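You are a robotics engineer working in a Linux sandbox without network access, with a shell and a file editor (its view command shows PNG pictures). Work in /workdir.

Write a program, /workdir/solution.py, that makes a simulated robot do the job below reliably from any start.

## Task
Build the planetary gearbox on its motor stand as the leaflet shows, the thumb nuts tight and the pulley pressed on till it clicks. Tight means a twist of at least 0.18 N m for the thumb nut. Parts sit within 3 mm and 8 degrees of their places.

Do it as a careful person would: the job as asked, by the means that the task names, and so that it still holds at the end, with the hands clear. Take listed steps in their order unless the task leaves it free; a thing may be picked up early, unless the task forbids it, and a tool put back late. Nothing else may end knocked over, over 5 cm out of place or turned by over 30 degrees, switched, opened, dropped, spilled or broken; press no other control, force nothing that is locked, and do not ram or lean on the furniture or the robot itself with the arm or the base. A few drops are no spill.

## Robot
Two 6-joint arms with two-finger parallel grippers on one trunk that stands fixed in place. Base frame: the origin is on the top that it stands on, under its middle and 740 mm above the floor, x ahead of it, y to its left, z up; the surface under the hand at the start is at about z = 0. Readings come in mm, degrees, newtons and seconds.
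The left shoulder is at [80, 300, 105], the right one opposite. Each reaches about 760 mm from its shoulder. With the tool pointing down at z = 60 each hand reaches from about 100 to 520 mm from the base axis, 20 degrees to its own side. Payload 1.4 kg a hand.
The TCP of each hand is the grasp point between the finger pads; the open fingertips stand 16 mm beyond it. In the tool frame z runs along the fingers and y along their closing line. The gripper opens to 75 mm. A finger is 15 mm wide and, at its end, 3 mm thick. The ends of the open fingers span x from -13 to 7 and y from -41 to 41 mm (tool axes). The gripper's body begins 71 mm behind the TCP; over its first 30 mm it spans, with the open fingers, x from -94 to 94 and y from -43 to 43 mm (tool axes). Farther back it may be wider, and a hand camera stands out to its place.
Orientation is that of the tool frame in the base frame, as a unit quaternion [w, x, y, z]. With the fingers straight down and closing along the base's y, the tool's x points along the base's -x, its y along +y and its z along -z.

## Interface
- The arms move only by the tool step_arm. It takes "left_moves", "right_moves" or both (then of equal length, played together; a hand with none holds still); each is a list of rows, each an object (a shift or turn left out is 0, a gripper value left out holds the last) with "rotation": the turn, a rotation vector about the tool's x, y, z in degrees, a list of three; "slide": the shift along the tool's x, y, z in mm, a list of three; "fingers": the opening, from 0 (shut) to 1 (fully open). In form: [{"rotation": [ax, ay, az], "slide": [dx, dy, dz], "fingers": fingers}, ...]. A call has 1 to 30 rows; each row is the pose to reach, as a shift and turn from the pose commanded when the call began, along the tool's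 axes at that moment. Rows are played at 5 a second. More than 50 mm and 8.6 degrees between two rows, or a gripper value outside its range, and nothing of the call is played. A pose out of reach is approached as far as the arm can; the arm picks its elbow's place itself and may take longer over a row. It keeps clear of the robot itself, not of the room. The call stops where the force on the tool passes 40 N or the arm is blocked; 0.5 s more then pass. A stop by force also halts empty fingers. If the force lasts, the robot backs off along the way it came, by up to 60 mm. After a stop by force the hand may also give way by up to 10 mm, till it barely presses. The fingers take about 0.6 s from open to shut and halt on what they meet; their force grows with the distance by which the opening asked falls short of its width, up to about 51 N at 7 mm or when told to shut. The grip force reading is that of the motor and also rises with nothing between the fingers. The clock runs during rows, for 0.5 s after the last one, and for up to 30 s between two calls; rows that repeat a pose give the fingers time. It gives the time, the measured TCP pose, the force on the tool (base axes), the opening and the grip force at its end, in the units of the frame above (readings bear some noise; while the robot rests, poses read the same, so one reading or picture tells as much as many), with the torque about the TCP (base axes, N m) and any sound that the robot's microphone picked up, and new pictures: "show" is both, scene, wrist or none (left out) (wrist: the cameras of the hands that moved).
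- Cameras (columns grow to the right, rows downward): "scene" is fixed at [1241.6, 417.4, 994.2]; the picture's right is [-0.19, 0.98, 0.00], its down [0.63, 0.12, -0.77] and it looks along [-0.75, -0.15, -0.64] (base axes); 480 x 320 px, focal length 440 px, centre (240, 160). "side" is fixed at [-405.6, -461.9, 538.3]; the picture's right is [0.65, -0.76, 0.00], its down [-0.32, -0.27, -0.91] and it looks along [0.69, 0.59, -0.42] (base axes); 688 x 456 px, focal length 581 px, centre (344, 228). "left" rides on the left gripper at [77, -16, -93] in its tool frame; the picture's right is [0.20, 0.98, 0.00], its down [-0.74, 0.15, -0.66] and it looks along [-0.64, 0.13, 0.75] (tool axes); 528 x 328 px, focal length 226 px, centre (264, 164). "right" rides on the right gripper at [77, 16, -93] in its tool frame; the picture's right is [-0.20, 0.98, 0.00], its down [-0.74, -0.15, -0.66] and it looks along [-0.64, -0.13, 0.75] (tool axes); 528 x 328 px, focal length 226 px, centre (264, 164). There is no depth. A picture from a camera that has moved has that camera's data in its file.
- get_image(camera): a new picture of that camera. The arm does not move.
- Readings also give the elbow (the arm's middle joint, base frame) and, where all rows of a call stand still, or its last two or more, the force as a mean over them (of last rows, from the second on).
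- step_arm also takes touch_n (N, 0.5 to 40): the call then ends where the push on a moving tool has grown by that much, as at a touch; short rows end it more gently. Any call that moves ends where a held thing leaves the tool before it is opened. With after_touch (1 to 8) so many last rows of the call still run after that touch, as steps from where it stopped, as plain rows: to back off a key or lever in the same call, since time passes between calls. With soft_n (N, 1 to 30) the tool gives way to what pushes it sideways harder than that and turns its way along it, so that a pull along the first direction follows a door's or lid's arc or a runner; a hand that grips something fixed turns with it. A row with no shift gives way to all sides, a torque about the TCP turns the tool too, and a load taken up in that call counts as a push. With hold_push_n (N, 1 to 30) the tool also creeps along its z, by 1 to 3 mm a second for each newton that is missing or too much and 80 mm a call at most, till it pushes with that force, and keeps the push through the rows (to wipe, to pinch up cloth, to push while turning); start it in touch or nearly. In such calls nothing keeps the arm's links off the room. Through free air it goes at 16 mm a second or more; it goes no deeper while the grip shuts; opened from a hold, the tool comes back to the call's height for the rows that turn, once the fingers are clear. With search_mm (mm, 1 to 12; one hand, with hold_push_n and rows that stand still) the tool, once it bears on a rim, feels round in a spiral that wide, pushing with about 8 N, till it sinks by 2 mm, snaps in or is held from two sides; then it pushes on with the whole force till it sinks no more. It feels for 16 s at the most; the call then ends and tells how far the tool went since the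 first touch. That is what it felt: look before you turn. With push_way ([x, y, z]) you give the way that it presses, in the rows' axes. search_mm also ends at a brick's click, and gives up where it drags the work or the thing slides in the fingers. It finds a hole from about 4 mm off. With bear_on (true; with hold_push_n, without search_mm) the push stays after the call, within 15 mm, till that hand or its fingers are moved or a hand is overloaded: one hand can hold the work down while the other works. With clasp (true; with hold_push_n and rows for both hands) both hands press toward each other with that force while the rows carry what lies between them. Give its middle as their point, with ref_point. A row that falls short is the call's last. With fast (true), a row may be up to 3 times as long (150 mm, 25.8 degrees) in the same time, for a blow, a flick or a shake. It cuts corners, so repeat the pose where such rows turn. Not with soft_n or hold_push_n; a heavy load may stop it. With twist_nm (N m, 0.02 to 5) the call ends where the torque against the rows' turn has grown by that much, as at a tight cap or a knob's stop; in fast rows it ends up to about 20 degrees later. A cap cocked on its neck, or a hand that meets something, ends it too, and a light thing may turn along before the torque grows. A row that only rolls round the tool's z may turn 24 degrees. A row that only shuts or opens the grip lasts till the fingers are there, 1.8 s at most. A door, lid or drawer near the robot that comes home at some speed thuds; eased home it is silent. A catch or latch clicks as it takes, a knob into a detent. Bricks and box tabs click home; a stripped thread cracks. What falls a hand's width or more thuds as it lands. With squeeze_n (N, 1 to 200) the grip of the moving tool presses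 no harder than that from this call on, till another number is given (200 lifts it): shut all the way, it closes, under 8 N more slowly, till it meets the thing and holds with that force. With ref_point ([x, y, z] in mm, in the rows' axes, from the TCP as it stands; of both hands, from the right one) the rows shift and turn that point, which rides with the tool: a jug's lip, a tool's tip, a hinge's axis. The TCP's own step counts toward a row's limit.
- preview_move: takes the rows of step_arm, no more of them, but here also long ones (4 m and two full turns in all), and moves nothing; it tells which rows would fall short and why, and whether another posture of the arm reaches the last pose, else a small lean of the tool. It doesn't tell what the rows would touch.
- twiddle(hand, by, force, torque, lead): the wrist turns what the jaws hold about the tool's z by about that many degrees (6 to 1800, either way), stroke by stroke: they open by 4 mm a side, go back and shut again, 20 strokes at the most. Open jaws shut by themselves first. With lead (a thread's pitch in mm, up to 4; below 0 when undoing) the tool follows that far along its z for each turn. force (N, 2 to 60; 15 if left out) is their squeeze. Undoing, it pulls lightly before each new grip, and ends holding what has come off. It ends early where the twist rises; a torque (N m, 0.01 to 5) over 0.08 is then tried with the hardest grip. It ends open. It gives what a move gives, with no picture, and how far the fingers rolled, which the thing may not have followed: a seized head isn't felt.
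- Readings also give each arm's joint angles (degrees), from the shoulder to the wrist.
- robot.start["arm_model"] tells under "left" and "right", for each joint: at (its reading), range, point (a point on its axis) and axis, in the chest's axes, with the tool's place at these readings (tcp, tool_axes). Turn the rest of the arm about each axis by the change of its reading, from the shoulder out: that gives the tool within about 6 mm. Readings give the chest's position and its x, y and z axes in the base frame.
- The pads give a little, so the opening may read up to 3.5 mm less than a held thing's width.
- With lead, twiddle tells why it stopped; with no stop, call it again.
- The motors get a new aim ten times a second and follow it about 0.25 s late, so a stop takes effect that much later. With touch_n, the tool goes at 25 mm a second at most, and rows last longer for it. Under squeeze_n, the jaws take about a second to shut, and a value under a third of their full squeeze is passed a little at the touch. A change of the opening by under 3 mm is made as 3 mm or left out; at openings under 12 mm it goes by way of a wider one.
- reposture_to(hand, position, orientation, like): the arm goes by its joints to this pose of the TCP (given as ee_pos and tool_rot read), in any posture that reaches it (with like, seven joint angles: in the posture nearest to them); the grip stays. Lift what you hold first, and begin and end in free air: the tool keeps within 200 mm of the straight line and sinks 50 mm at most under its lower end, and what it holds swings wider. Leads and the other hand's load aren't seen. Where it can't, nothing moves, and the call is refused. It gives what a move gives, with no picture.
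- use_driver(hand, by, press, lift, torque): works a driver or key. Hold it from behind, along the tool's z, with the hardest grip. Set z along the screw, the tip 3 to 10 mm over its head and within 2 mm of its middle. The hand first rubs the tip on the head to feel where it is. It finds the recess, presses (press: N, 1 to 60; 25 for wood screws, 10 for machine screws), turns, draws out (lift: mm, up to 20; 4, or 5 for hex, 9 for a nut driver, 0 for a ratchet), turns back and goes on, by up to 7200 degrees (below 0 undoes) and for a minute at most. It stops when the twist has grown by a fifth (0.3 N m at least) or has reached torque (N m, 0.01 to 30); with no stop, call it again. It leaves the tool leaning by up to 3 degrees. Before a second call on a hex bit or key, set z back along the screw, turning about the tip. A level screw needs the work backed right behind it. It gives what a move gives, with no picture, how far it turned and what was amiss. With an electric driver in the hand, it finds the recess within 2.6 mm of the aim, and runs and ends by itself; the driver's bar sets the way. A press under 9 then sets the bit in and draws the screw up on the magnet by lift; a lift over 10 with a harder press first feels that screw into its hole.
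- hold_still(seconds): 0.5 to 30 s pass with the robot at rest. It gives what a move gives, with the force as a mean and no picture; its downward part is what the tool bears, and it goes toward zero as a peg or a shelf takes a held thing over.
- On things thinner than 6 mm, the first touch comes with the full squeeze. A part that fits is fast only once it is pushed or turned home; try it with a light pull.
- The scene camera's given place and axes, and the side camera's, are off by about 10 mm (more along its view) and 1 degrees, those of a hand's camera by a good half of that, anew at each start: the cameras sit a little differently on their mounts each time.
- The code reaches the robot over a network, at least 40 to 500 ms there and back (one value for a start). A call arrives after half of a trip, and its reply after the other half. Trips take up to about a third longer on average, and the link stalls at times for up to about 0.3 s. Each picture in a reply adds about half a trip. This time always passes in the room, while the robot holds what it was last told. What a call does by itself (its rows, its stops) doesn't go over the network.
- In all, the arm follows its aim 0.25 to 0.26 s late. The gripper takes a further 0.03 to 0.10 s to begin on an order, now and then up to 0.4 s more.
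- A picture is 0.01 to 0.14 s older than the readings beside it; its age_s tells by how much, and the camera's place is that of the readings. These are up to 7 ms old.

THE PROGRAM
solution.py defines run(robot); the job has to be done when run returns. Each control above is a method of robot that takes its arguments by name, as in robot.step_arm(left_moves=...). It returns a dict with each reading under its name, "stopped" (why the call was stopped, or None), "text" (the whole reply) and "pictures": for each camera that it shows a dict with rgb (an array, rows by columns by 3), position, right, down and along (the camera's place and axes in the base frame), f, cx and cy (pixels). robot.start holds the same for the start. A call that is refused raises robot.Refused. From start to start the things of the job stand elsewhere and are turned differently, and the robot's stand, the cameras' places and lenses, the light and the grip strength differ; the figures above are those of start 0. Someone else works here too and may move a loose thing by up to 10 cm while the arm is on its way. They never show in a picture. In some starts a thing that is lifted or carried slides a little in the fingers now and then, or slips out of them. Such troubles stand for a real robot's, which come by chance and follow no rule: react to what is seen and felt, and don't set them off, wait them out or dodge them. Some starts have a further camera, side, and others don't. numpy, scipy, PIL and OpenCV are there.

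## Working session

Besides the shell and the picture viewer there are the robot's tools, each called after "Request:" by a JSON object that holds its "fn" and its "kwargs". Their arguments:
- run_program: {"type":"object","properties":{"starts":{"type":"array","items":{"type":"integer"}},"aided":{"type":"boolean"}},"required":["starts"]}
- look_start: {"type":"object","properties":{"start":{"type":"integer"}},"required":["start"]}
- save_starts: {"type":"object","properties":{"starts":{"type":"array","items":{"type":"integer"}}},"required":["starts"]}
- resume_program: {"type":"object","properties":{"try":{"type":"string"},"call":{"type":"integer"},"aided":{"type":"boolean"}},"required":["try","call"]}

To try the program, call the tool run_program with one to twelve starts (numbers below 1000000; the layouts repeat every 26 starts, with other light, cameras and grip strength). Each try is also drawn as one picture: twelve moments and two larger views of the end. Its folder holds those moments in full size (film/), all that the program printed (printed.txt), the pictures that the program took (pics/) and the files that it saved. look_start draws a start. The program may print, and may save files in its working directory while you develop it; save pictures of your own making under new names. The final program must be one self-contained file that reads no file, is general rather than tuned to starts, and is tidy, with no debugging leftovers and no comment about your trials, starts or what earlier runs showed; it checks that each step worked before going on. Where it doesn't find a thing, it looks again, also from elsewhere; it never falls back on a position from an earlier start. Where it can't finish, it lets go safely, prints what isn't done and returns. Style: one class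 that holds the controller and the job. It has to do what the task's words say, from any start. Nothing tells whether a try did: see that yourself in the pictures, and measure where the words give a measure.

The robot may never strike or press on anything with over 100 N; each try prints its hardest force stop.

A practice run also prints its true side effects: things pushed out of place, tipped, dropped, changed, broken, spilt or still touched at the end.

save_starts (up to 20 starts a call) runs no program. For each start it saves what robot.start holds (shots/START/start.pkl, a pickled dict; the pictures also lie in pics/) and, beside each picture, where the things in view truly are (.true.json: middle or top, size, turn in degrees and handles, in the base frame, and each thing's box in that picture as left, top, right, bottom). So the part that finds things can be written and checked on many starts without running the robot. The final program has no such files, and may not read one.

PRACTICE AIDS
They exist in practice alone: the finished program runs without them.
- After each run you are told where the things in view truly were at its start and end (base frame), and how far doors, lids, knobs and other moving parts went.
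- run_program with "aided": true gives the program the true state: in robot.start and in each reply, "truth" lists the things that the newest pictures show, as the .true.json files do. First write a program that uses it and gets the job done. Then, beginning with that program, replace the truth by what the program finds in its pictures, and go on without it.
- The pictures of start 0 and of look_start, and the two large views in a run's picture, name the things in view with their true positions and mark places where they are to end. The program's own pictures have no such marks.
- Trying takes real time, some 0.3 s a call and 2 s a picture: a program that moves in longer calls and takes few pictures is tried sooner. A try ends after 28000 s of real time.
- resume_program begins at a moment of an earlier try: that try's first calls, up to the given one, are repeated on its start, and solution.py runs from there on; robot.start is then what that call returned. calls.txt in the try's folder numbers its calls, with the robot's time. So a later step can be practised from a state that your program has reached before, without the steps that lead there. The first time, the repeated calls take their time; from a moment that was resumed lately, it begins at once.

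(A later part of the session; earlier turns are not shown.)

```bash
cd /workdir && cat src/i_hand.py
```

```text
    # -- taking a part

    def weigh_seat(self, seat):
        """Notes for each arm and grip how much more awkward than the best it is to seat the part held so or alike."""
        costs = {}
        for arm, hold in itertools.product(self.arms, self.holds[seat.kind]):
            goals = self.where(seat.parent) @ seat.T @ hold.T
            least = np.full(len(goals), np.inf)
            np.minimum.at(least, hold.alike, self.rate(arm, goals, seat.lifts, hold.width + 3)[0])
            costs[arm.side, hold.width] = least[hold.alike] + (hold.tilt / 12) ** 2 + hold.cost
        best = min(costs, key=lambda key: costs[key].min())
        if not np.isfinite(costs[best].min()):
            raise RuntimeError('the seat of the %s is out of reach' % seat.kind)
        seat.costs = {key: cost - costs[best].min() for key, cost in costs.items()}
        seat.builder = self.arms[best[0] == 'right']

    def plan_grip(self, part, seat, arms, at=None):
        """The best arm and grip for a part; direct tells whether it can be seated without being set down."""
        plans = []
        for arm, hold in itertools.product(arms, self.holds[part.kind]):
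            goals = (self.where(part) if at is None else at) @ hold.T
            costs, qs = self.rate(arm, goals, (0, hold.depth + 20), hold.opening, part, seat.least)
            onward = seat.costs[arm.side, hold.width]
            costs += np.minimum(onward, seat.detour) + hold.cost + (hold.tilt / 30) ** 2
            costs += np.abs(qs - arm.q).max(1) / 100
            for failed in seat.failed_grips:
                costs += 6 * np.exp(-length(gap(failed, goals) / (30, 30, 10, 0.5, 0.5, 0.5)) ** 2)
            i = costs.argmin()
            plans.append(Record(cost=costs[i], arm=arm, part=part, hold=hold, T=hold.T[i], q=qs[i],
                                direct=onward[i] <= seat.detour))
        return min(plans, key=lambda plan: plan.cost)

    def confirm(self, arm, part, seat):
        """Measures the part that the hand is about to take; one that is gone is looked for round its last place."""
        spot = self.where(part)[:3, 3]
        if part not in self.look(arm):
            seat.near = spot
            if part in self.loose() and part.misses:
                self.forget(part)
            part.misses += 1
            raise RuntimeError('the %s is not where it was seen' % part.kind)

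    def draw_nearer(self, part, seat):
        """Drags a part that lies too far off for any grip towards an arm, under the shut fingers, leant flat."""
        above, options = part.shape.height + 15, []
        for arm in self.arms:
            outward = place(yaw=np.degrees(np.arctan2(*gap(arm.foot, part.T)[1::-1])))
            for short, tilt, roll in itertools.product((0, 0.3, 0.6), (42, 48, 54, 60), (-90, 90)):
                reach = outward @ place(-short * part.shape.radius, 0, 4) @ leant(tilt) @ place(yaw=roll) @ place(*-TIP)
                cost, q = self.rate(arm, place(*part.T[:2, 3]) @ reach[None], (0, above), 0, part)
                options.append((cost[0] + 10 * short + tilt / 4, arm, reach, q[0]))
        cost, arm, reach, q = min(options, key=lambda option: option[0])
        if not np.isfinite(cost):
            return self.look_elsewhere(1., part.T[:3, 3])
        for _ in range(2):
            self.go(arm, place(*part.T[:2, 3], above) @ reach, q, 0, calm=6, strict=False)
            self.confirm(arm, part, seat)
        start, spots = place(*part.T[:2, 3]) @ reach, self.free_spots(part)[0]
        shifts = spots - part.T[:3, 3]
        order = (length(shifts) + 3 * np.maximum(length(spots - arm.foot[:3, 3]) - HANDY, 0)).argsort()[:12]
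        paths = self.joints(arm, place(*shifts[order].T[..., None] * np.linspace(0, 1, 25)) @ start, q)[0]
        best = np.argmax([min(self.room(arm, path, 0, part)[0].min(), 2) for path in paths])
        self.glide(arm, start, calm=2, strict=False)
        self.play(arm, paths[best] + 3 * self.pushing(arm, part.T[:3, 3])[0])
        self.play(arm, np.array([arm.q] * 2))
        seat.near = spots[order[best]]
        self.forget(part)
        self.raise_by(arm, above + 15)

    def approach(self, plan, seat):
        """Brings the open hand just over the part, looking on the way; gives the plan as it then stands."""
        arm, part = plan.arm, plan.part
        for _ in range(4):
            if not np.isfinite(plan.cost):
                if min(length(gap(a.foot, self.where(part))[:2]) for a in self.arms) > HANDY:
                    self.draw_nearer(part, seat)
                else:
                    seat.least = max(seat.least - 1.5, -4)
                    self.look_elsewhere(1., self.where(part)[:3, 3])
                raise RuntimeError('the %s was out of reach' % part.kind)
            before = self.where(part)
            self.go(arm, place(z=plan.hold.depth + 20) @ before @ plan.T, plan.q, plan.hold.opening, calm=2, speed=5)
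            self.confirm(arm, part, seat)
            moved = gap(before, self.where(part))
            goal = self.where(part) @ plan.T
            cost = self.rate(arm, goal[None], (0, plan.hold.depth), plan.hold.opening, part, seat.least)[0]
            if length(moved[:3]) < 8 and length(moved[3:]) < 0.1 and np.isfinite(cost):
                break
            plan = self.plan_grip(part, seat, [arm])
        else:
            raise RuntimeError('the %s does not keep its place' % part.kind)
        for calm in 8, 12, 16, 20:
            self.go(arm, place(z=plan.hold.depth + 5) @ self.where(part) @ plan.T, plan.q, plan.hold.opening, calm=calm)
            self.confirm(arm, part, seat)
            miss = gap(place(z=plan.hold.depth + 5) @ self.where(part) @ plan.T, self.where(arm))
            if calm > 8: self.trace('settle', miss)
            if length(miss[:3] * (1, 1, 0.6)) < 2 + calm / 8 and length(miss[3:]) < 0.05:
                return plan
        raise RuntimeError('the hand does not settle over the %s' % part.kind)

    def shut_on(self, plan):
        """Goes down round the part and shuts the fingers on it."""
        arm, part = plan.arm, plan.part
        goal = self.where(part) @ plan.T
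        for allowed in 1.5, 2, 2.5:
            self.glide(arm, goal, calm=10)
            if allowed > 1.5: self.trace('down', gap(goal, self.where(arm)))
            if self.where(arm)[2, 3] - goal[2, 3] < allowed:
                break
        else:
            raise RuntimeError('the fingers did not get down round the %s' % part.kind)
        self.fingers(arm, 0, squeeze_n=FULL_SQUEEZE)
        if not -4.5 < arm.width - plan.hold.width < 2:
            raise RuntimeError('the fingers did not take the %s as planned' % part.kind)

    def grasp(self, plan):
        """Grips the part and measures how it lies in the fingers."""
        arm, part = plan.arm, plan.part
        self.shut_on(plan)
        self.loosen(part, 1, 1, 0.1, 0.3, 0.3, 3)
        self.anchor(part, arm)
        arm.load, arm.grip_width = part, arm.width
        self.look(arm)
        slides = adjoint(inv(part.T) @ place(*PINCH))
        part.slack = slides @ np.diag(spread(2, 0.3, 2, 1, 4, 1)) @ slides.T

    @staticmethod
    def slipped(arm):
        return arm.load and arm.width < arm.grip_width - 5

    def watch(self, arm):
        """Measures the held part and what lies beyond it."""
        if self.slipped(arm):
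            raise RuntimeError('the %s slipped out of the fingers' % arm.load.kind)
        return self.look(arm)

    def let_go(self, arm, parent):
        """Eases off, opens the fingers and draws them up clear of the part."""
        part = arm.load
        depth = part.shape.height - (inv(part.T) @ place(*TIP))[2, 3]
        self.play(arm, np.array([arm.q] * 2))
        opening = next((arm.width + more for more in (14, 11, 8)
                        if self.room(arm, arm.q[None], arm.width + more, part)[0] > 1.5), arm.width + 5.5)
        self.anchor(part, parent)
        arm.load, part.slack = None, IN_SEAT if parent else ON_MAT
        self.fingers(arm, opening)
        self.raise_by(arm, depth + 14, speed=3)

    def free_spots(self, part):
        """Places on the mat with room round them for the part and the fingers."""
        cells = GRID[::3, ::3].reshape(-1, 3)
        room = -self.off_mat[cell_of(cells)] - part.shape.radius
        for other in self.loose():
            room = np.minimum(room, length(cells - other.T[:3, 3]) - other.shape.radius - part.shape.radius)
        for spot, radius in [(arm.foot[:3, 3], 130) for arm in self.arms] + [(np.zeros(3), 80)]:
            room = np.minimum(room, length(cells - spot) - radius - part.shape.radius)
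        usable = (room > 12) & self.mat[cell_of(cells)] & (self.sharpness[cell_of(cells)] > 0.4)
        return cells[usable], room[usable]

    def set_aside(self, arm, seat):
        """Puts the held part down where it can be taken anew with a better grip, or by the other arm."""
        part, builder = arm.load, seat.builder
        spots, room = self.free_spots(part)
        costs = sum(((length(spots - a.foot[:3, 3]) - 280) / 100) ** 2 for a in (arm, builder, builder))
        costs += (np.maximum(45 - room, 0) / 10) ** 2
        options = []
        for i in costs.argsort()[:60]:
            places = place(*spots[i], np.arange(0, 360, 15))
            rates, qs = self.rate(arm, places @ inv(part.T), (0, 30), arm.width + 10, part)
            if np.isfinite(rates.min()):
                at = places[rates.argmin()]
                again = self.plan_grip(part, seat, [builder], at)
                options.append((rates.min() + again.cost + 5 * (not again.direct), at, qs[rates.argmin()]))
            if len(options) > 5:
                break
        if not options:
            raise RuntimeError('there is no room to put the %s down' % part.kind)
        _, at, q = min(options, key=lambda option: option[0])
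        self.go(arm, place(z=30) @ at @ inv(part.T), q, calm=6)
        self.watch(arm)
        self.glide(arm, place(z=-2) @ at @ inv(part.T), calm=8, mend=0)
        self.let_go(arm, None)
        self.lay_flat(part)
        self.look(arm)

    def lay_flat(self, part):
        part.T = place(*part.T[:2, 3], yaw=yaw_of(part.T))
        self.reset(part, spread(8, 8, 0.05, 0.05, 0.05, 4))

    def fetch(self, seat):
        """Takes a part for the seat into a hand that can seat it; gives that arm."""
        self.weigh_seat(seat)
        while True:
            if seat.part not in self.parts:
                self.look_for(seat.kind, lambda: len(self.loose(seat.kind)) > seat.spares, seat.near)
            parts = [seat.part] if seat.part in self.parts else self.loose(seat.kind)
            plan = min((self.plan_grip(part, seat, self.arms) for part in parts), key=lambda p: p.cost)
            seat.failed_grips.append(self.where(plan.part) @ plan.T)
            plan = self.approach(plan, seat)
            self.grasp(plan)
            self.raise_by(plan.arm, plan.hold.depth + 18, speed=5)
            seat.failed_grips.pop()
            seat.part = plan.part
            if plan.direct:
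                return plan.arm
            self.set_aside(plan.arm, seat)
            seat.detour *= 2
            if seat.detour > 200:
                raise RuntimeError('no grip lets the %s be seated' % seat.kind)

    # -- seating a part

    def misfit(self, part, seat):
        """How far a part is from its seat, in the seat's axes."""
        return gap(self.where(seat.parent) @ seat.T, self.where(part))

    def over(self, arm, seat, lift):
        """The tool pose that holds the part so high over its seat."""
        return self.where(seat.parent) @ seat.T @ place(z=lift) @ inv(arm.load.T)

    def bring(self, arm, seat):
        """Carries the held part over its seat, turned in the handiest of the ways that fit."""
        part = arm.load
        turned = seat.T @ place(yaw=np.arange(0, 360, part.shape.period or 15))
        costs, qs = self.rate(arm, self.where(seat.parent) @ turned @ inv(part.T), seat.lifts,
                              arm.width + 3, part, least=-3)
        best = (costs + np.abs(qs - arm.q).max(1) / 200).argmin()
        if not np.isfinite(costs[best]):
            raise RuntimeError('the %s cannot be seated as it is held' % part.kind)
        seat.T = turned[best]
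        self.go(arm, self.over(arm, seat, seat.entry + HOVER), qs[best], calm=3)
        if not any(seen in self.built for seen in self.watch(arm)):
            self.stand.misses = 1
            self.look_for('motor stand', lambda: not self.stand.misses, self.stand.T[:3, 3])
            raise RuntimeError('the motor stand was not where it had been seen')

    def line_up(self, arm, seat):
        """Holds the part just clear of its seat and corrects its place by what the camera shows."""
        for attempt in range(5):
            self.glide(arm, self.over(arm, seat, seat.entry + max(3, arm.load.shape.radius / 13)), calm=14)
            seen, miss = self.watch(arm), self.misfit(arm.load, seat)
            self.trace('line up', miss)
            if miss[2] > seat.entry + 13:
                raise RuntimeError('something is in the way of the %s' % seat.kind)
            centred, square = length(miss[:2]) < 0.5 + 0.25 * attempt, length(miss[3:]) < 0.015 + 0.005 * attempt
            if arm.load in seen and centred and square:
                return
        if length(miss[:2]) > 3.5:
            raise RuntimeError('the %s cannot be lined up' % seat.kind)

    def wriggle(self, arm, seat, centre, radius, twist):
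        """Lets the part bear lightly on what it caught on while it spirals out and turns to and fro."""
        phase = np.linspace(0, 1, 30)
        fade = np.minimum(1, 5 * (1 - phase))
        x, y = (centre + polar(radius * np.minimum(0.2 + phase, fade), 1190 * phase + self.random.uniform(0, 360))).T
        turns = twist * np.minimum(4 * phase, fade) * np.sin(4 * np.pi * phase)
        height = self.misfit(arm.load, seat)[2] - 0.5
        places = self.where(seat.parent) @ seat.T @ place(x, y, height, turns)
        path = self.joints(arm, places @ inv(arm.load.T), arm.q)[0]
        push, give = self.pushing(arm, self.where(arm.load)[:3, 3])
        path += np.outer(4 * np.minimum(1, 8 * phase), push / give)
        self.play(arm, path + np.outer(1.8 * fade * (-1) ** np.arange(30), self.jiggle(arm, arm.q)))

    def work_loose(self, arm, seat, wanted):
        """Wriggles the caught part, ever wider and centred anew, till it drops; tells whether it did."""
        caught, centre = self.misfit(arm.load, seat)[2], np.zeros(2)
        for radius, twist in (2.2, 3), (2.2, 6), (3.2, 9):
            self.wriggle(arm, seat, centre, radius, twist * min(1, 20 / arm.load.shape.radius))
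            miss = self.misfit(arm.load, seat)
            self.trace('wriggle', miss)
            if miss[2] < max(caught - 2.5, wanted):
                return True
            centre -= 0.6 * miss[:2]
        return False

    def sink(self, arm, seat, height):
        """Lowers the lined-up part to a height in short stages, working it past what it catches on; tells if it did."""
        lowest = height - 3
        self.loosen(self.stand, 0.3, 0.3, 0, 0, 0, 0.3)
        if seat.parent.kind == 'carrier':
            self.loosen(seat.parent, 0.3, 0.3, 0, 0, 0, 3)
        for _ in range(20):
            lift = max(min(self.misfit(arm.load, seat)[2] - 8, seat.entry - 5), lowest)
            wanted = max(lift + 3.5, height + 1.8)
            self.glide(arm, self.over(arm, seat, lift), speed=1.5, calm=6)
            self.trace('sink %.1f' % lift, self.misfit(arm.load, seat))
            caught = self.misfit(arm.load, seat)[2] > wanted
            if caught and not self.work_loose(arm, seat, wanted):
                break
            if lift == lowest and self.misfit(arm.load, seat)[2] < wanted:
                return True
        return False

    def press(self, arm, goal):
        """Pushes ever harder straight down towards a tool pose, and eases off; tells whether something clicked."""
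        self.heard, clicked = '', False
        q = self.joints(arm, goal, arm.q)[0]
        self.play(arm, np.linspace(self.aimed(arm), q, int(length(gap(arm.command, goal)[:3]) / 4) + 2)[1:])
        for forces in (5, 10, 15, 19), (23, 27), (31, 34), (37, 37), (40, 40):
            ran = self.play(arm, q + np.outer(forces, self.pushing(arm, (self.where(arm) @ place(*PINCH))[:3, 3])[0]))
            self.trace('press %s %s' % (self.reply[arm.side + '_ft_force'], arm.read[:3, 3].round(1)))
            clicked = 'click' in self.heard or 'snap' in self.heard
            if clicked or not ran or self.reply[arm.side + '_ft_force'][2] > 35:
                break
        self.play(arm, np.array([(self.aimed(arm) + arm.q) / 2, arm.q]))
        return clicked

    def carrier_turn(self, carrier):
        """By how many degrees a carrier stands turned out of its place."""
        return wrap(yaw_of(self.where(carrier)) - yaw_of(self.stand.T) - CARRIER_TURN, carrier.shape.period)

    def set_gears(self, arm, seat):
        """Turns a carrier back to its place by the part just set on it, so that all gears mesh evenly."""
        carrier, spins = seat.parent, seat.kind == 'planet'
        for _ in range(3):
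            self.assume(carrier, arm.load, seat.T, 0.5, 0.5, 90, 90, 90, 90 if spins else 1)
            turned = self.carrier_turn(carrier)
            self.trace('carrier turned %.1f' % turned)
            if abs(turned) < (2 if spins else 3):
                return
            carrier.T = carrier.T @ place(yaw=-turned)
            if spins:
                seat.T = seat.T @ place(yaw=wrap(PLANET_TURN - yaw_of(seat.T), arm.load.shape.period))
            self.glide(arm, self.over(arm, seat, 0.3), speed=1.5, calm=10, mend=0)
            self.loosen(carrier, 0, 0, 0, 0, 0, 3)
            self.watch(arm)

    def reset_gears(self):
        """Takes hold of one of the last three planets again and turns its carrier back by it."""
        options = []
        for planet in self.built[-3:]:
            seat = self.make_seat('planet', planet.parent, planet.T, 5.)
            self.weigh_seat(seat)
            options.append((self.plan_grip(planet, seat, self.arms), seat))
        plan, seat = min(options, key=lambda option: option[0].cost)
        plan = self.approach(plan, seat)
        seat.T = plan.part.T
        self.grasp(plan)
        try:
            self.set_gears(plan.arm, seat)
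        finally:
            self.let_go(plan.arm, seat.parent)
        self.look(plan.arm)

    def check_gears(self, arm, seat):
        """Looks at the planets through the ring over them; if a jolt has turned them, they are set anew first."""
        carrier = self.built[-1].parent
        for node in carrier, *self.built[-3:]:
            self.loosen(node, 0.2, 0.2, 0, 0, 0, 3)
        self.watch(arm)
        self.trace('jolted %.1f' % self.carrier_turn(carrier))
        if abs(self.carrier_turn(carrier)) > 3.2 and seat.resets < 2:
            seat.resets += 1
            self.glide(arm, self.over(arm, seat, seat.entry + HOVER), calm=3, strict=False)
            self.set_aside(arm, seat)
            self.attempt('Setting the planets anew', self.reset_gears)
            raise RuntimeError('the planets had been jolted out of their places')

    def insert(self, arm, seat):
        """Puts the held part into its seat and lets go of it."""
        part = arm.load
        self.bring(arm, seat)
        for _ in range(3):
            self.line_up(arm, seat)
            if seat.kind == 'ring' and self.sink(arm, seat, OVER_PLANETS):
                self.check_gears(arm, seat)
            self.sink(arm, seat, seat.release)
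            if seat.kind == 'pulley' and self.misfit(part, seat)[2] < seat.release + SEATED:
                seat.clicked = self.press(arm, self.over(arm, seat, 0))
            self.watch(arm)
            self.trace('seen', self.misfit(part, seat))
            if self.misfit(part, seat)[2] < seat.release + SEATED or seat.clicked:
                break
            if seat.kind == 'sun' and self.misfit(part, seat)[2] > seat.entry - 5:
                self.anchor(part, arm, 30)  # its hexagonal bore may lie a tooth farther round than it seemed
                self.raise_by(arm, 10)
                self.bring(arm, seat)
        else:
            raise RuntimeError('the %s does not go into its seat' % part.kind)
        seat.placed = True
        if seat.kind in ('planet', 'geared plate'):
            self.set_gears(arm, seat)
        self.let_go(arm, seat.parent)
        if seat.kind == 'bearing':
            part.T = seat.T @ place(z=12)
            self.reset(part, spread(0.4, 0.4, 5, 0.7, 0.7, 0.01))
        self.loosen(part, 0.3, 0.3, 0.7, 0.7, 0.7, 2)
        self.look(arm)
        self.trace('free', self.misfit(part, seat))

    def push_home(self, seat):
        """Presses a part on the output shaft down with a fingertip on either side of the shaft."""
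        part, opening = seat.part, 22.
        self.anchor(part, seat.parent, yaw_of(seat.T) - yaw_of(part.T))
        grips = np.array([place(z=part.shape.height, yaw=turn) @ leant(tilt) @ place(-np.clip(tilt, -5, 5), 0, -TIP[2])
                          for turn in range(0, 360, 15) for tilt in TILTS])
        options = []
        for arm in self.arms:
            costs, qs = self.rate(arm, self.where(part) @ grips, (2, 20), opening, part)
            costs += (tilt_of(grips @ DOWN) / 12) ** 2 + np.abs(qs - arm.q).max(1) / 100
            options.append((costs.min(), arm, grips[costs.argmin()], qs[costs.argmin()]))
        cost, arm, grip, q = min(options, key=lambda option: option[0])
        if not np.isfinite(cost):
            raise RuntimeError('the %s cannot be pressed home' % part.kind)
        for lift in 20, 4:
            self.go(arm, place(z=lift) @ self.where(part) @ grip, q, opening)
            self.look(arm)
        seat.clicked = self.press(arm, self.where(seat.parent) @ seat.T @ grip)
        height = gap(self.where(seat.parent) @ seat.T @ grip, self.where(arm))[2]
        self.raise_by(arm, 26)
        part.T = seat.T @ place(z=max(-height, 0))
        self.reset(part, spread(0.4, 0.4, 2, 0.7, 0.7, 0.01))
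        self.look(arm)
        self.trace('pushed', self.misfit(part, seat))
```

```bash
cd /workdir && cat src/j_nut.py src/k_run.py src/z_tail.py
```

```text
    # -- screwing a nut down

    def plan_strokes(self, seat):
        """The arm and grip that give the longest clockwise stroke round a nut on its stud."""
        hold, axis, plans = self.holds['nut'][0], self.where(seat.parent) @ seat.T, []
        for arm, tilt in itertools.product(self.arms, np.unique(hold.tilt)):
            grips = place(z=1, yaw=-5. * np.arange(72)) @ hold.T[hold.tilt == tilt][0]
            costs, qs = self.rate(arm, axis @ grips, (0, seat.release), hold.opening, seat.part)
            blocked = np.nonzero(np.tile(np.isinf(costs), 2))[0]
            i = np.diff(blocked).argmax()
            free = np.arange(blocked[i] + 2, blocked[i + 1] - 1) % 72
            if len(free) <= 12:
                continue
            if np.isfinite(self.rate(arm, axis @ grips[free[[len(free) // 2]]], (28,), hold.opening)[0]):
                span = 5. * (len(free) - 1)
                plans.append(Record(arm=arm, seat=seat, grip=grips[free[0]], span=span, angle=span / 2, qs=qs[free],
                                    tilt=tilt, opening=hold.opening, drift=np.zeros((2, 3))))
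        if not plans:
            raise RuntimeError('no hand has room to turn the nut')
        return max(plans, key=lambda plan: plan.span - 2 * abs(plan.tilt - 10) + 20 * (plan.arm is self.active))

    def round_nut(self, plan, angles):
        """The tool's poses at the nut, so many degrees into the stroke."""
        seat = plan.seat
        return self.where(seat.parent) @ seat.T @ place(z=seat.release, yaw=-angles) @ plan.grip

    def stroke(self, plan, end):
        """Joint angles for a quick turn round the nut that make up for friction and for what earlier ones missed by."""
        start, plan.angle = plan.angle, end
        count = int(abs(end - start) / 24) + 2
        angles = start + (end - start) * np.clip((np.arange(1, count + 1) - 0.5) / (count - 1), 0, 1)
        drift = np.c_[1 - angles / plan.span, angles / plan.span] @ plan.drift
        path = self.joints(plan.arm, place(*-drift.T) @ self.round_nut(plan, angles),
                           plan.qs[np.round(angles / 5).astype(int)])[0]
        return path + FRICTION * np.tanh(np.gradient(path, axis=0) / 0.15)

    def check_stroke(self, plan):
        """Looks at the nut from between the open fingers and notes how far the hand has drifted off it."""
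        arm, nut, share = plan.arm, plan.seat.part, plan.angle / plan.span
        self.look(arm)
        miss = ((self.where(arm) - self.round_nut(plan, plan.angle)) @ inv(plan.grip)[:, 3])[:3]
        self.trace('stroke %d %s' % (plan.angle, miss.round(1)))
        if nut.misses > 3 or length(miss[:2]) > 6:
            raise RuntimeError('the nut is not seen between the fingers')
        plan.drift += np.outer((1 - share, share), np.clip(0.6 * miss, -3, 3))

    def spin(self, plan, degrees, squeeze):
        """Turns the open hand back, then the nut on by one quick stroke with a light grip."""
        arm, seat = plan.arm, plan.seat
        self.play(arm, self.stroke(plan, 0), plan.opening, fast=True)
        self.check_stroke(plan)
        path = self.stroke(plan, min(degrees, plan.span))
        path = np.vstack([self.aimed(arm), path, path[-1], path[-1]])
        openings = [self.holds['nut'][0].width - 2.5] * (len(path) - 1) + [plan.opening]
        ran = self.play(arm, path, openings, fast=True, squeeze_n=squeeze)
        seat.release = max(seat.release - PITCH * (plan.angle - 5) / 360, 0)
        seat.part.T = seat.T @ place(z=seat.release)
        self.reset(seat.part, spread(0.3, 0.3, 0.7, 0.3, 0.3, 0.01))
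        self.loosen(self.stand, 0.7, 0.7, 0, 0, 0, 0.7)
        if not ran:
            raise RuntimeError('the stroke round the nut was stopped: %s' % self.reply['stopped'])
        self.check_stroke(plan)

    def run_down(self, plan):
        """Spins the nut down; the last strokes grip so gently that they slip rather than drag the stand round."""
        while plan.seat.release > 0.2:
            self.spin(plan, 360 * (plan.seat.release - 0.1) / PITCH, FULL_SQUEEZE)
        for _ in range(1 + (plan.span < 150)):
            self.spin(plan, 150, 9)

    def tighten(self, plan):
        """Grips hard, leans on the nut so that the stand stays put, and turns it in steps; gives the twist felt."""
        arm = plan.arm
        self.play(arm, self.stroke(plan, plan.span / 2 - 27), plan.opening, fast=True)
        self.glide(arm, self.round_nut(plan, plan.angle), speed=12, calm=8)
        self.fingers(arm, 0, squeeze_n=FULL_SQUEEZE)
        axis, start = self.where(plan.seat.parent) @ plan.seat.T, self.where(arm)
        push = 16 * self.pushing(arm, axis[:3, 3])[0]
        path = self.joints(arm, axis @ place(yaw=-6. * np.arange(10)) @ inv(axis) @ start, arm.q)[0] + push
        frictions = np.abs(np.diff(path, axis=0)) / 6 @ (np.radians(FRICTION) * STIFFNESS / 1000)
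        self.play(arm, np.array([arm.q + push / 2, path[0]]))
        twists = [0.]
        for q, friction in zip(path[1:], frictions):
            ran = self.play(arm, q[None])
            twists.append(self.reply[arm.side + '_moment'][2] - friction)
            if not ran or np.mean(twists[-2:]) > 1.35 * TIGHT or (len(twists) > 5 and max(twists) < TIGHT / 3):
                break
        self.trace('twists %s friction %s' % (np.round(twists, 2).tolist(), frictions.round(2)))
        self.play(arm, np.array([(self.aimed(arm) + arm.q) / 2, arm.q, arm.q]), [0, 0, plan.opening])
        plan.angle -= yaw_of(self.where(arm) @ inv(start))
        self.loosen(self.stand, 1, 1, 0, 0, 0, 3)
        self.look(arm)
        return np.convolve(twists, (0.5, 0.5)).max()

    def screw(self, seat):
        """Runs the nut down its stud and tightens it."""
        plan = self.plan_strokes(seat)
        arm = plan.arm
        self.trace('strokes %s tilt %d span %d' % (arm.side, plan.tilt, plan.span))
        goal = self.round_nut(plan, plan.angle)
        self.go(arm, place(z=28 - seat.release) @ goal, plan.qs[len(plan.qs) // 2], plan.opening)
        self.look(arm)
        self.glide(arm, self.round_nut(plan, plan.angle))
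        for _ in range(4):
            self.run_down(plan)
            if self.tighten(plan) > 1.1 * TIGHT:
                return self.raise_by(arm, 28)
        raise RuntimeError('the nut does not get tight')

    def square_up(self):
        """Turns the gearbox back by the cover's boss where the work on the nuts has dragged it round."""
        cover = self.built[14]
        seat = self.make_seat('cover', self.stand, cover.T, 5.)
        for _ in range(3):
            turned = wrap(yaw_of(self.stand.T) - self.heading, 120)
            if abs(turned) < 14:
                return
            self.weigh_seat(seat)
            plan = self.approach(self.plan_grip(cover, seat, self.arms), seat)
            arm, before = plan.arm, self.stand.T
            self.shut_on(plan)
            turns = place(yaw=-np.linspace(0, np.clip(turned, -20, 20), 12))
            start = self.where(arm)
            self.play(arm, self.joints(arm, before @ turns @ inv(before) @ start, arm.q)[0])
            self.stand.T = before @ place(yaw=yaw_of(self.where(arm) @ inv(start)))
            self.loosen(self.stand, 2, 2, 0, 0, 0, 3)
            self.play(arm, np.array([arm.q] * 3), [0, 0, plan.hold.opening])
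            self.raise_by(arm, 30)
            self.look(arm)

    # -- the whole job

    @staticmethod
    def make_seat(kind, parent, T, entry):
        """A part's place on another, with what the attempts at filling it have learnt."""
        release = RELEASE.get(kind, 0.)
        return Record(kind=kind, parent=parent, T=T, entry=entry, release=release,
                      lifts=(release * (kind != 'pulley'), entry + HOVER), detour=8., least=0.3,
                      failed_grips=[], spares=0, resets=0, part=None, near=None, placed=False, clicked=False)

    def next_seat(self):
        kind, base, at, height, turn, entry = LEAFLET[len(self.built) - 1]
        parent = self.built[base]
        if kind in ('planet', 'carrier'):
            turn += wrap(yaw_of(self.stand.T) - yaw_of(self.where(parent)), self.shapes[kind].period)
        return self.make_seat(kind, parent, place(*at, height, turn), entry)

    def install(self, seat):
        """One attempt at a step of the leaflet, going on from where the last one ended."""
        if not seat.placed:
            self.insert(next((arm for arm in self.arms if arm.load), None) or self.fetch(seat), seat)
        if seat.kind == 'nut' and self.misfit(seat.part, seat)[2] < seat.release + SEATED + 1:
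            self.screw(seat)
        elif seat.kind == 'bearing' and self.misfit(seat.part, seat)[2] > 1.2:
            self.push_home(seat)
        elif seat.kind == 'pulley' and not seat.clicked:
            self.push_home(seat)
            if not seat.clicked:
                raise RuntimeError('the pulley has not clicked')
        miss = self.misfit(seat.part, seat)
        if length(miss[:2]) > 4 or not -4 < miss[2] < SEATED or length(miss[3:5]) > 0.08:
            seat.placed = seat.clicked or (seat.kind in RELEASE and length(miss[:2]) < 4 and miss[2] < seat.entry - 3)
            raise RuntimeError('the %s does not sit in its place' % seat.kind)
        self.assume(seat.parent, seat.part, seat.T, 0.2, 0.2, 0.6, 0.2, 0.2, 90)
        self.built.append(seat.part)

    def trace_fall(self, arm, seat):
        """Looks whether a part that slipped out fell onto its seat; else it will be looked for under the hand."""
        part, arm.load = arm.load, None
        seat.near = self.where(part)[:3, 3]
        over_seat = length(self.misfit(part, seat)[:2]) < 12
        part.T, part.parent, part.slack = seat.T @ place(z=seat.release), seat.parent, IN_SEAT
        self.fingers(arm, min(arm.grip_width + 8, FULL_OPENING))
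        self.get_clear(arm)
        for lift in (seat.release, seat.entry) * int(over_seat):
            part.T = seat.T @ place(z=lift)
            self.reset(part, spread(1, 1, 2.5, 2, 2, 4))
            if part in self.look(arm) and part.score > 0.42:
                seat.placed = self.misfit(part, seat)[2] < seat.release + SEATED
                return
        self.forget(part)
        seat.spares = len(self.loose(part.kind))

    def recover(self, seat, regrip):
        """Gets the hands clear of whatever they met and takes stock; regrip puts a held part down."""
        for arm in self.arms:
            if self.slipped(arm):
                self.trace_fall(arm, seat)
        arm = self.active
        if not arm.load:
            self.fingers(arm, min(arm.width + 12, FULL_OPENING))
        self.get_clear(arm)
        self.look(arm)
        for arm in self.arms:
            if arm.load and regrip:
                self.set_aside(arm, seat)

    def attempt(self, name, action):
        try:
            action()
            return True
        except self.troubles as trouble:
            print('%s: %s.' % (name, trouble))
            return False

    def persist(self, name, action, attempts):
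        """Does an action, recovering and trying anew while it fails; tells whether it was done."""
        for count in range(attempts):
            if self.attempt(name, action):
                return True
            self.attempt(name, lambda: self.recover(self.seat, regrip=count % 2 == 1))
        return False

    def next_step(self):
        """Does the leaflet's next step; tells whether it worked."""
        self.seat = self.next_seat()
        if self.seat.kind == 'sun':
            self.heading = yaw_of(self.stand.T)
        if self.seat.kind == 'bearing':
            self.persist('Squaring the stand', self.square_up, 2)
        return self.persist('Step %d (%s)' % (len(self.built), self.seat.kind), lambda: self.install(self.seat), 10)

    def withdraw(self):
        """Leaves both hands empty and reared up."""
        for arm in self.arms:
            if arm.load:
                self.set_aside(arm, self.seat)
        for arm in self.arms:
            self.travel(arm, np.r_[arm.q[0], REARED])

    def run(self):
        try:
            going = self.attempt('Setting out', self.wake) and self.persist('Finding the parts', self.survey, 3)
            while going and len(self.built) <= len(LEAFLET):
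                going = self.next_step()
        except LookupError as loss:
            print('Giving up: %s.' % loss)
        if not self.persist('Drawing back', self.withdraw, 3):
            print('Not done: the hands are not drawn back.')
        missing = [step[0] for step in LEAFLET[max(len(self.built) - 1, 0):]]
        print('Not done: %s.' % ', '.join(missing) if missing else 'The gearbox is built.')

def run(robot):
    Job(robot).run()
```

```bash
cd /workdir && cat src/d_vision.py src/e_filter.py
```

```text
# ---------------------------------------------------------------- pictures


def make_view(picture):
    """A picture with what the edge fits need of it."""
    rgb = picture['rgb'].astype(np.float32)
    image, light = (cv2.GaussianBlur(rgb ** gamma, (0, 0), 0.6) for gamma in (1, 2.2))
    gx, gy = cv2.Sobel(image, -1, 1, 0, scale=1 / 8), cv2.Sobel(image, -1, 0, 1, scale=1 / 8)
    xx, xy, yy = (gx * gx).sum(2), (gx * gy).sum(2), (gy * gy).sum(2)
    grain = np.dstack([xx - yy, 2 * xy]) / (xx + yy + 1e-3)[..., None]
    return Record(image=image, light=light, grain=grain, contrast=np.sqrt(xx + yy), focal=picture['f'],
                  centre=np.array([picture['cx'], picture['cy']]) - 0.5, free=np.ones(image.shape[:2], bool),
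                  told=axes_pose([picture['right'], picture['down'], picture['along']], picture['position']))


def colour_labels(view, mat):
    """Labels each pixel by its colour beside the mat's; also gives the mat's colour in this picture."""
    logs = np.log(cv2.GaussianBlur(view.image, (0, 0), 0.6) + 12)
    chroma = logs[..., ::2] - logs[..., 1:2]
    greenish = (chroma.sum(2) < -0.2) & (chroma[..., 0] < -0.08) & (chroma[..., 1] < 0.08) & view.free
    if greenish.mean() > 0.05:
        mat = np.median(chroma[greenish], 0)
    cast = (mat[0] - mat[1] + 0.4 * -mat.sum()) / 2
    red, blue = chroma[..., 0] - cast, chroma[..., 1] + cast
    labels = np.where(red + blue < 0.45 * mat.sum(), MAT, PLAIN).astype(np.uint8)
    labels[(blue > 0.08) & (blue - red > 0.4)] = BLUE
    warm = (red - blue > 0.4) & (red > -0.1)
    hue = blue / np.minimum(blue - red, -0.01)
    labels[warm] = np.where(hue > 0.78, YELLOW, ORANGE)[warm]
    labels[(red > 0.2) & (hue < 0.35)] = RED
    return labels, mat


def project(view, points):
    return points[..., :2] / np.maximum(points[..., 2:], 1) * view.focal + view.centre


def in_sight(view, points):
    """Which points of the camera's frame fall on the free part of the picture, and their pixels."""
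    height, width = view.free.shape
    pixels = np.round(project(view, points))
    inside = (points[..., 2] > 15) & (pixels > 2).all(-1) & (pixels < (width - 3, height - 3)).all(-1)
    column, row = np.moveaxis((pixels * inside[..., None]).astype(int), -1, 0)
    return inside & view.free[row, column], (row, column)


def outline_mask(view, groups, grow=0):
    """The pixels within the convex outline of each group of points of the camera's frame."""
    mask = np.zeros(view.free.shape, np.uint8)
    for points in groups:
        pixels = np.round(np.clip(project(view, points), -3000, 3000)).astype(np.int32)
        cv2.fillConvexPoly(mask, cv2.convexHull(pixels), 1)
    return cv2.dilate(mask, np.ones((2 * grow + 1,) * 2, np.uint8)) > 0


def unhidden(view, T, points, blockers):
    """The indices of the points of a part at T that are in sight and behind none of the blockers."""
    i = np.nonzero(in_sight(view, apply(T, points))[0])[0]
    for shape, B in blockers:
        back = inv(B)
        i = i[~hidden(shape, apply(back @ T, points[i]), back[:3, 3])]
    return i


def contour(shape, T, every=1):
    """The indices of the model's edge points that face the camera as an outline or a crease."""
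    rays = unit(inv(T)[:3, 3] - shape.points)
    one, other = (shape.one * rays).sum(1) > 0, (shape.other * rays).sum(1) > 0
    showing = ((one ^ other) | (shape.crease & one)) & (np.abs((shape.ways * rays).sum(1)) < 0.95)
    return np.nonzero(showing)[0][::every]


def edge_pixels(view, T, points, ways):
    """Where edge points lie in the picture, and their normals there."""
    pixels = project(view, apply(T, points))
    along = unit(project(view, apply(T, points + 0.1 * ways)) - pixels)
    return pixels, along[:, ::-1] * (1, -1)


def doubled(normals):
    return np.c_[normals[:, 0] ** 2 - normals[:, 1] ** 2, 2 * normals[:, 0] * normals[:, 1]]


def shift_scores(view, pixels, normals, weights, reach):
    """How well edges lie on those of the picture, for every shift up to reach."""
    if not hasattr(view, 'edges'):
        strength = view.contrast / (view.contrast + 8) * view.free
        view.edges = cv2.GaussianBlur(view.grain * np.float32(strength[..., None]), (0, 0), 1)
    low = np.floor(pixels.min(0)).astype(int)
    size = np.ceil(pixels.max(0)).astype(int) - low + 1
    template = np.zeros((size[1], size[0], 2), np.float32)
    np.add.at(template, tuple(np.round(pixels - low).astype(int).T[::-1]), doubled(normals) * weights[:, None])
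    padded = cv2.copyMakeBorder(view.edges, *[reach] * 4, cv2.BORDER_CONSTANT)
    window = padded[low[1]:low[1] + size[1] + 2 * reach, low[0]:low[0] + size[0] + 2 * reach]
    return cv2.matchTemplate(window, template, cv2.TM_CCORR) / weights.sum()


def fit_edges(view, T, points, ways, weights, prior, prior_info, widths):
    """Moves the pose T till the edge points lie on the picture's edges, matching within ever fewer pixels."""
    rows = np.arange(len(points))
    for width in widths:
        pixels, normals = edge_pixels(view, T, points, ways)
        steps = np.arange(-np.ceil(2.5 * width) - 1, np.ceil(2.5 * width) + 1.01, 0.5)
        x, y = np.float32(pixels.T[..., None] + normals.T[..., None] * steps)
        profile = cv2.remap(view.light, x, y, cv2.INTER_CUBIC, borderMode=cv2.BORDER_REPLICATE)
        slope = length(profile[:, 2:] - profile[:, :-2])
        before, peak, after = slope[:, :-2], slope[:, 1:-1], slope[:, 2:]
        is_peak = (peak >= before) & (peak > after)
        offsets = steps[2:-2] + is_peak * 0.25 * (before - after) / np.minimum(before - 2 * peak + after, -1e-6)
        agreement = (cv2.remap(view.grain, x, y, cv2.INTER_LINEAR)[:, 2:-2] * doubled(normals)[:, None]).sum(2)
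        contrast = 1.1 * cv2.remap(view.contrast, x, y, cv2.INTER_LINEAR)[:, 2:-2]
        strength = is_peak * contrast ** 2 / (contrast ** 2 + 60) * np.clip(0.2 + agreement, 0, 1)
        seen = apply(T, points)
        pull = (np.c_[normals, -(normals * seen[:, :2]).sum(1) / seen[:, 2]] * view.focal / seen[:, 2:]) @ T[:3, :3]
        J = np.c_[pull, np.cross(points, pull)]
        step, away = np.zeros(6), gap(prior, T)
        for _ in range(4):
            misses = offsets - (J @ step)[:, None]
            liking = strength * np.exp(-0.5 * (misses / width) ** 2)
            best = (liking * np.minimum(contrast, 60) ** 0.5).argmax(1)
            trust = weights * liking[rows, best]
            info, force = (J.T * trust) @ J, J.T @ (trust * misses[rows, best])
            change = np.linalg.solve(info + prior_info, force - prior_info @ (away + step))
            step += change
        T = T @ pose(step)
    away = gap(prior, T)
    return Record(T=T, info=info, force=force - info @ change, score=trust.sum() / weights.sum(),
                  surprise=away @ prior_info @ away)


def finger_edges(opening, eye):
    """The fingers' outline as seen from the eye: points and directions in the tool frame."""
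    model = edge_model([loft(rings[1:], creased=False) for rings in finger_rings(opening)], 2.)
    i = contour(model, place(*-eye))
    i = i[model.points[i, 2] > FINGER[1, 0] + 0.1]
    return model.points[i], model.ways[i]


def find_mount(shots, told):
    """The camera's pose on the tool, from pictures of the fingers at known openings."""
    def outline(view, opening, T):
        points, ways = finger_edges(opening, inv(T)[:3, 3])
        i = in_sight(view, apply(T, points))[0]
        return points[i], ways[i], np.ones(i.sum())

    trials = []
    for depth in range(-27, 28, 3):
        T, scores = place(z=depth) @ inv(told), 0
        for view, opening in shots:
            points, ways, weights = outline(view, opening, T)
            near_tips = weights * (points[:, 2] > -35)
            scores = scores + shift_scores(view, *edge_pixels(view, T, points, ways), near_tips, 34)
        shift = (np.array(np.unravel_index(scores.argmax(), scores.shape))[::-1] - 34) * T[2, 3] / view.focal
        trials.append((scores.max(), place(*shift) @ T))
    T = max(trials, key=lambda trial: trial[0])[1]
    to_camera = adjoint(inv(told))
    prior_info = to_camera.T @ np.diag(1 / spread(4, 4, 9, 0.4, 0.4, 0.4)) @ to_camera
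    for width in 4, 3, 2, 1.5, 1, 0.8, 0.8:
        fits = [fit_edges(view, T, *outline(view, opening, T), T, 1e9 * np.eye(6), [width]) for view, opening in shots]
        T = T @ pose(np.linalg.solve(sum(f.info for f in fits) + prior_info,
                                     sum(f.force for f in fits) - prior_info @ gap(inv(told), T)))
    return inv(T)


def mask_hand(view, mount, opening):
    """Takes the gripper out of the free part of a hand camera's picture."""
    groups = [rings[k:k + 2].reshape(-1, 3) for rings in finger_rings(opening) for k in range(len(FINGER) - 1)]
    groups.append(np.array(list(itertools.product((-96, 12), (-70, 70), (-100, -64))), float))
    view.free &= ~outline_mask(view, [apply(inv(mount), points) for points in groups], 2)


def mask_spheres(view, centres, radii):
    """Takes what spheres in the camera's frame cover out of the free part of the picture."""
    height, width = view.free.shape
    pixels = np.stack(np.meshgrid(np.arange(2, width + 2, 4), np.arange(2, height + 2, 4)), -1) - view.centre
    rays = unit(np.dstack([pixels, np.full(pixels.shape[:2], view.focal)]))
    covered = (rays @ centres.T > np.sqrt(np.maximum(length(centres) ** 2 - radii ** 2, 100))).any(-1)
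    view.free &= ~covered.repeat(4, 0).repeat(4, 1)[:height, :width]


# ---------------------------------------------------------------- the job

SLOTS = 44
CELL = 10.
HOVER = 14.
OVER_PLANETS = 25.  # how far above its seat a ring is still clear of the planets
HANDY = 600.  # up to how far from an arm's foot any part can be gripped
BRIM, OVERHEAD = 20., 290.  # how far things beside the mat may jut over its edge, and how high they mostly are
SEATED = 2.6  # a part that seems no higher than this over its seat is home
# How a part may have shifted unnoticed since it was last seen.
ON_MAT, IN_SEAT = np.diag(spread(2, 2, 0, 0, 0, 3)), np.diag(spread(0.2, 0.2, 0.2, 0.2, 0.2, 2))
GRID = np.stack(np.mgrid[-700:1000:CELL, -1100:1100:CELL, 0:1], -1)[:, :, 0]  # the cells of the map of the mat


def cell_of(points):
    cells = np.round((points[..., :2] - GRID[0, 0, :2]) / CELL).astype(int)
    return tuple(np.moveaxis(np.clip(cells, 0, np.array(GRID.shape[:2]) - 1), -1, 0))


class Job:
    """The controller and the job. A step that may be tried anew raises RuntimeError, a vain search LookupError."""

    def __init__(self, robot):
        self.robot = robot
        self.shapes = {kind: build_shape(entry) for kind, entry in catalogue().items()}
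        self.holds = {kind: holds_of(shape) for kind, shape in self.shapes.items()}
        self.covariance = np.zeros((6 * SLOTS, 6 * SLOTS))
        self.troubles = (RuntimeError, ValueError, cv2.error, robot.Refused)
        self.nodes, self.parts, self.built, self.stand, self.seat = [], [], [], None, None
        self.active, self.heard, self.spent, self.node_count, self.heading = None, '', set(), 0, 0.
        self.mat = np.zeros(GRID.shape[:2], bool)
        self.sharpness, self.searched = np.zeros((2,) + self.mat.shape)
        self.off_mat = np.zeros(self.mat.shape)
        self.random = np.random.default_rng(0)
        self.arms = [self.make_arm(side, robot.start) for side in ('left', 'right')]
        self.note(robot.start)

    def make_arm(self, side, start):
        model, chest = start['arm_model'][side], np.array(start['chest position'])
        pivots, axes = np.array(model['point'])[JOINTS] + chest, unit(np.array(model['axis'])[JOINTS])
        low, high = np.array(model['range'])[JOINTS].T
        low[2] = 10
        foot = place(*pivots[0, :2])
        told = inv(self.read_pose(start, side)) @ make_view(start['pictures'][side]).told
        at = np.array(model['at'])[JOINTS]
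        return self.add_node(
            np.eye(4), None, (0.5, 0.5, 0.5, 0.2, 0.2, 0.2), side=side, at=at, q=at, pivots=pivots, axes=axes,
            cross=cross_matrix(axes), low=low, high=high, foot=foot, told=told, mount=told, load=None,
            home=axes_pose(model['tool_axes'], model['tcp'] + chest), command=self.read_pose(start, side),
            mat_colour=np.array([-0.27, -0.16]),
            base=self.add_node(foot, None, (8, 8, 6, 0.3, 0.3, 0.3)),
            wrist=self.add_node(np.eye(4), None, (1.2, 1, 2, 0.4, 0.4, 0.4)),
            zeros=self.add_node(None, None, (1, 0.7, 0.7, 2.5, 2.5, 3.5), angles=np.zeros(6)))

    # -- the filter: every node is a pose relative to its parent, or an arm's joint zeros

    def add_node(self, T, parent, sigmas, **more):
        """Gives a new node six of the filter's states; its number keeps it unequal to every other."""
        slot = min(set(range(SLOTS)) - {node.slot for node in self.nodes})
        self.node_count += 1
        node = Record(number=self.node_count, slot=slot, span=slice(6 * slot, 6 * slot + 6), T=T, parent=parent, **more)
        self.nodes.append(node)
        self.reset(node, spread(*sigmas) if T is not None else np.radians(sigmas) ** 2)
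        return node

    def reset(self, node, variances):
        self.covariance[node.span] = self.covariance[:, node.span] = 0
        self.covariance[node.span, node.span] = np.diag(variances)

    def loosen(self, node, *sigmas):
        self.covariance[node.span, node.span] += np.diag(spread(*sigmas))

    def links(self, arm, q):
        return arm.base.T @ inv(arm.foot) @ chain(arm, q + arm.zeros.angles)

    def tool(self, arm, q):
        """Where the tool truly is at the joint readings q."""
        return self.links(arm, q)[..., 5, :, :] @ arm.home @ arm.wrist.T @ arm.T

    def joints(self, arm, goals, q, margin=0.5, **options):
        """The joint readings at which the tool is truly at the goals, and by how much it misses."""
        zeros = arm.zeros.angles
        goals = arm.foot @ inv(arm.base.T) @ goals @ inv(arm.wrist.T @ arm.T)
        q, miss = solve_joints(arm, goals, q + zeros, arm.low + zeros + margin, arm.high + zeros - margin, **options)
        return q - zeros, miss

    def where(self, node):
        if node is None:
            return np.eye(4)
        return self.tool(node, node.q) if node in self.arms else self.where(node.parent) @ node.T

    def twists(self, node):
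        """How each of the filter's states moves a node, in the base frame."""
        J = np.zeros((6, 6 * SLOTS)) if node is None or node in self.arms else self.twists(node.parent)
        if node is not None:
            J[:, node.span] = adjoint(self.where(node))
        if node in self.arms:
            J[:, node.wrist.span] = J[:, node.span]
            J[:, node.base.span] = adjoint(node.base.T)
            J[:, node.zeros.span] = joint_twists(node, self.links(node, node.q), np.zeros(3))
        return J

    def relation(self, frame, node):
        """A node's pose in a frame (or for an arm, in its camera's), and how the states move it there."""
        origin, W = self.where(frame) @ getattr(frame, 'mount', np.eye(4)), self.where(node)
        return inv(origin) @ W, adjoint(inv(W)) @ (self.twists(node) - self.twists(frame))

    def absorb(self, frame, node, measured, info, force=0.):
        """Updates all states by one measurement of a node's pose in a frame."""
        total = np.zeros(6 * SLOTS)
        for _ in range(4):
            T, J = self.relation(frame, node)
            PJ = self.covariance @ J.T
            gain = PJ @ inv(np.eye(6) + info @ J @ PJ)
            steps = (gain @ (force + info @ (gap(T, measured) + J @ total)) - total).reshape(-1, 6)
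            total += steps.ravel()
            poses = pose(steps)
            for other in self.nodes:
                if other.T is None:
                    other.angles = other.angles + np.degrees(steps[other.slot])
                else:
                    other.T = other.T @ poses[other.slot]
            if np.abs(steps).max() < 2:
                break
        self.covariance -= gain @ info @ PJ.T
        self.covariance = (self.covariance + self.covariance.T) / 2

    def anchor(self, node, parent, turn=0.):
        """Hands a node to another parent, or turns it about its axis, keeping what is known of it."""
        W = self.where(node) @ place(yaw=turn)
        F = np.eye(6 * SLOTS)
        F[node.span] = adjoint(inv(W)) @ (self.twists(node) - self.twists(parent))
        self.covariance = F @ self.covariance @ F.T
        node.T, node.parent = inv(self.where(parent)) @ W, parent

    def assume(self, frame, node, T, *sigmas):
        self.absorb(frame, node, T, np.diag(1 / spread(*sigmas)))

    def add_part(self, kind, T, parent=None, sigmas=(150, 150, 0.05, 0.05, 0.05, 10)):
        part = self.add_node(T, parent, sigmas, kind=kind, shape=self.shapes[kind],
                             turn_known=False, sharpest=0., told_apart=0., misses=0, slack=ON_MAT)
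        self.parts.append(part)
        return part

    def forget(self, part):
        self.reset(part, np.zeros(6))
        self.parts.remove(part)
        self.nodes.remove(part)

    def loose(self, kind=None):
        return [part for part in self.parts if part.parent is None and kind in (None, part.kind)]
```

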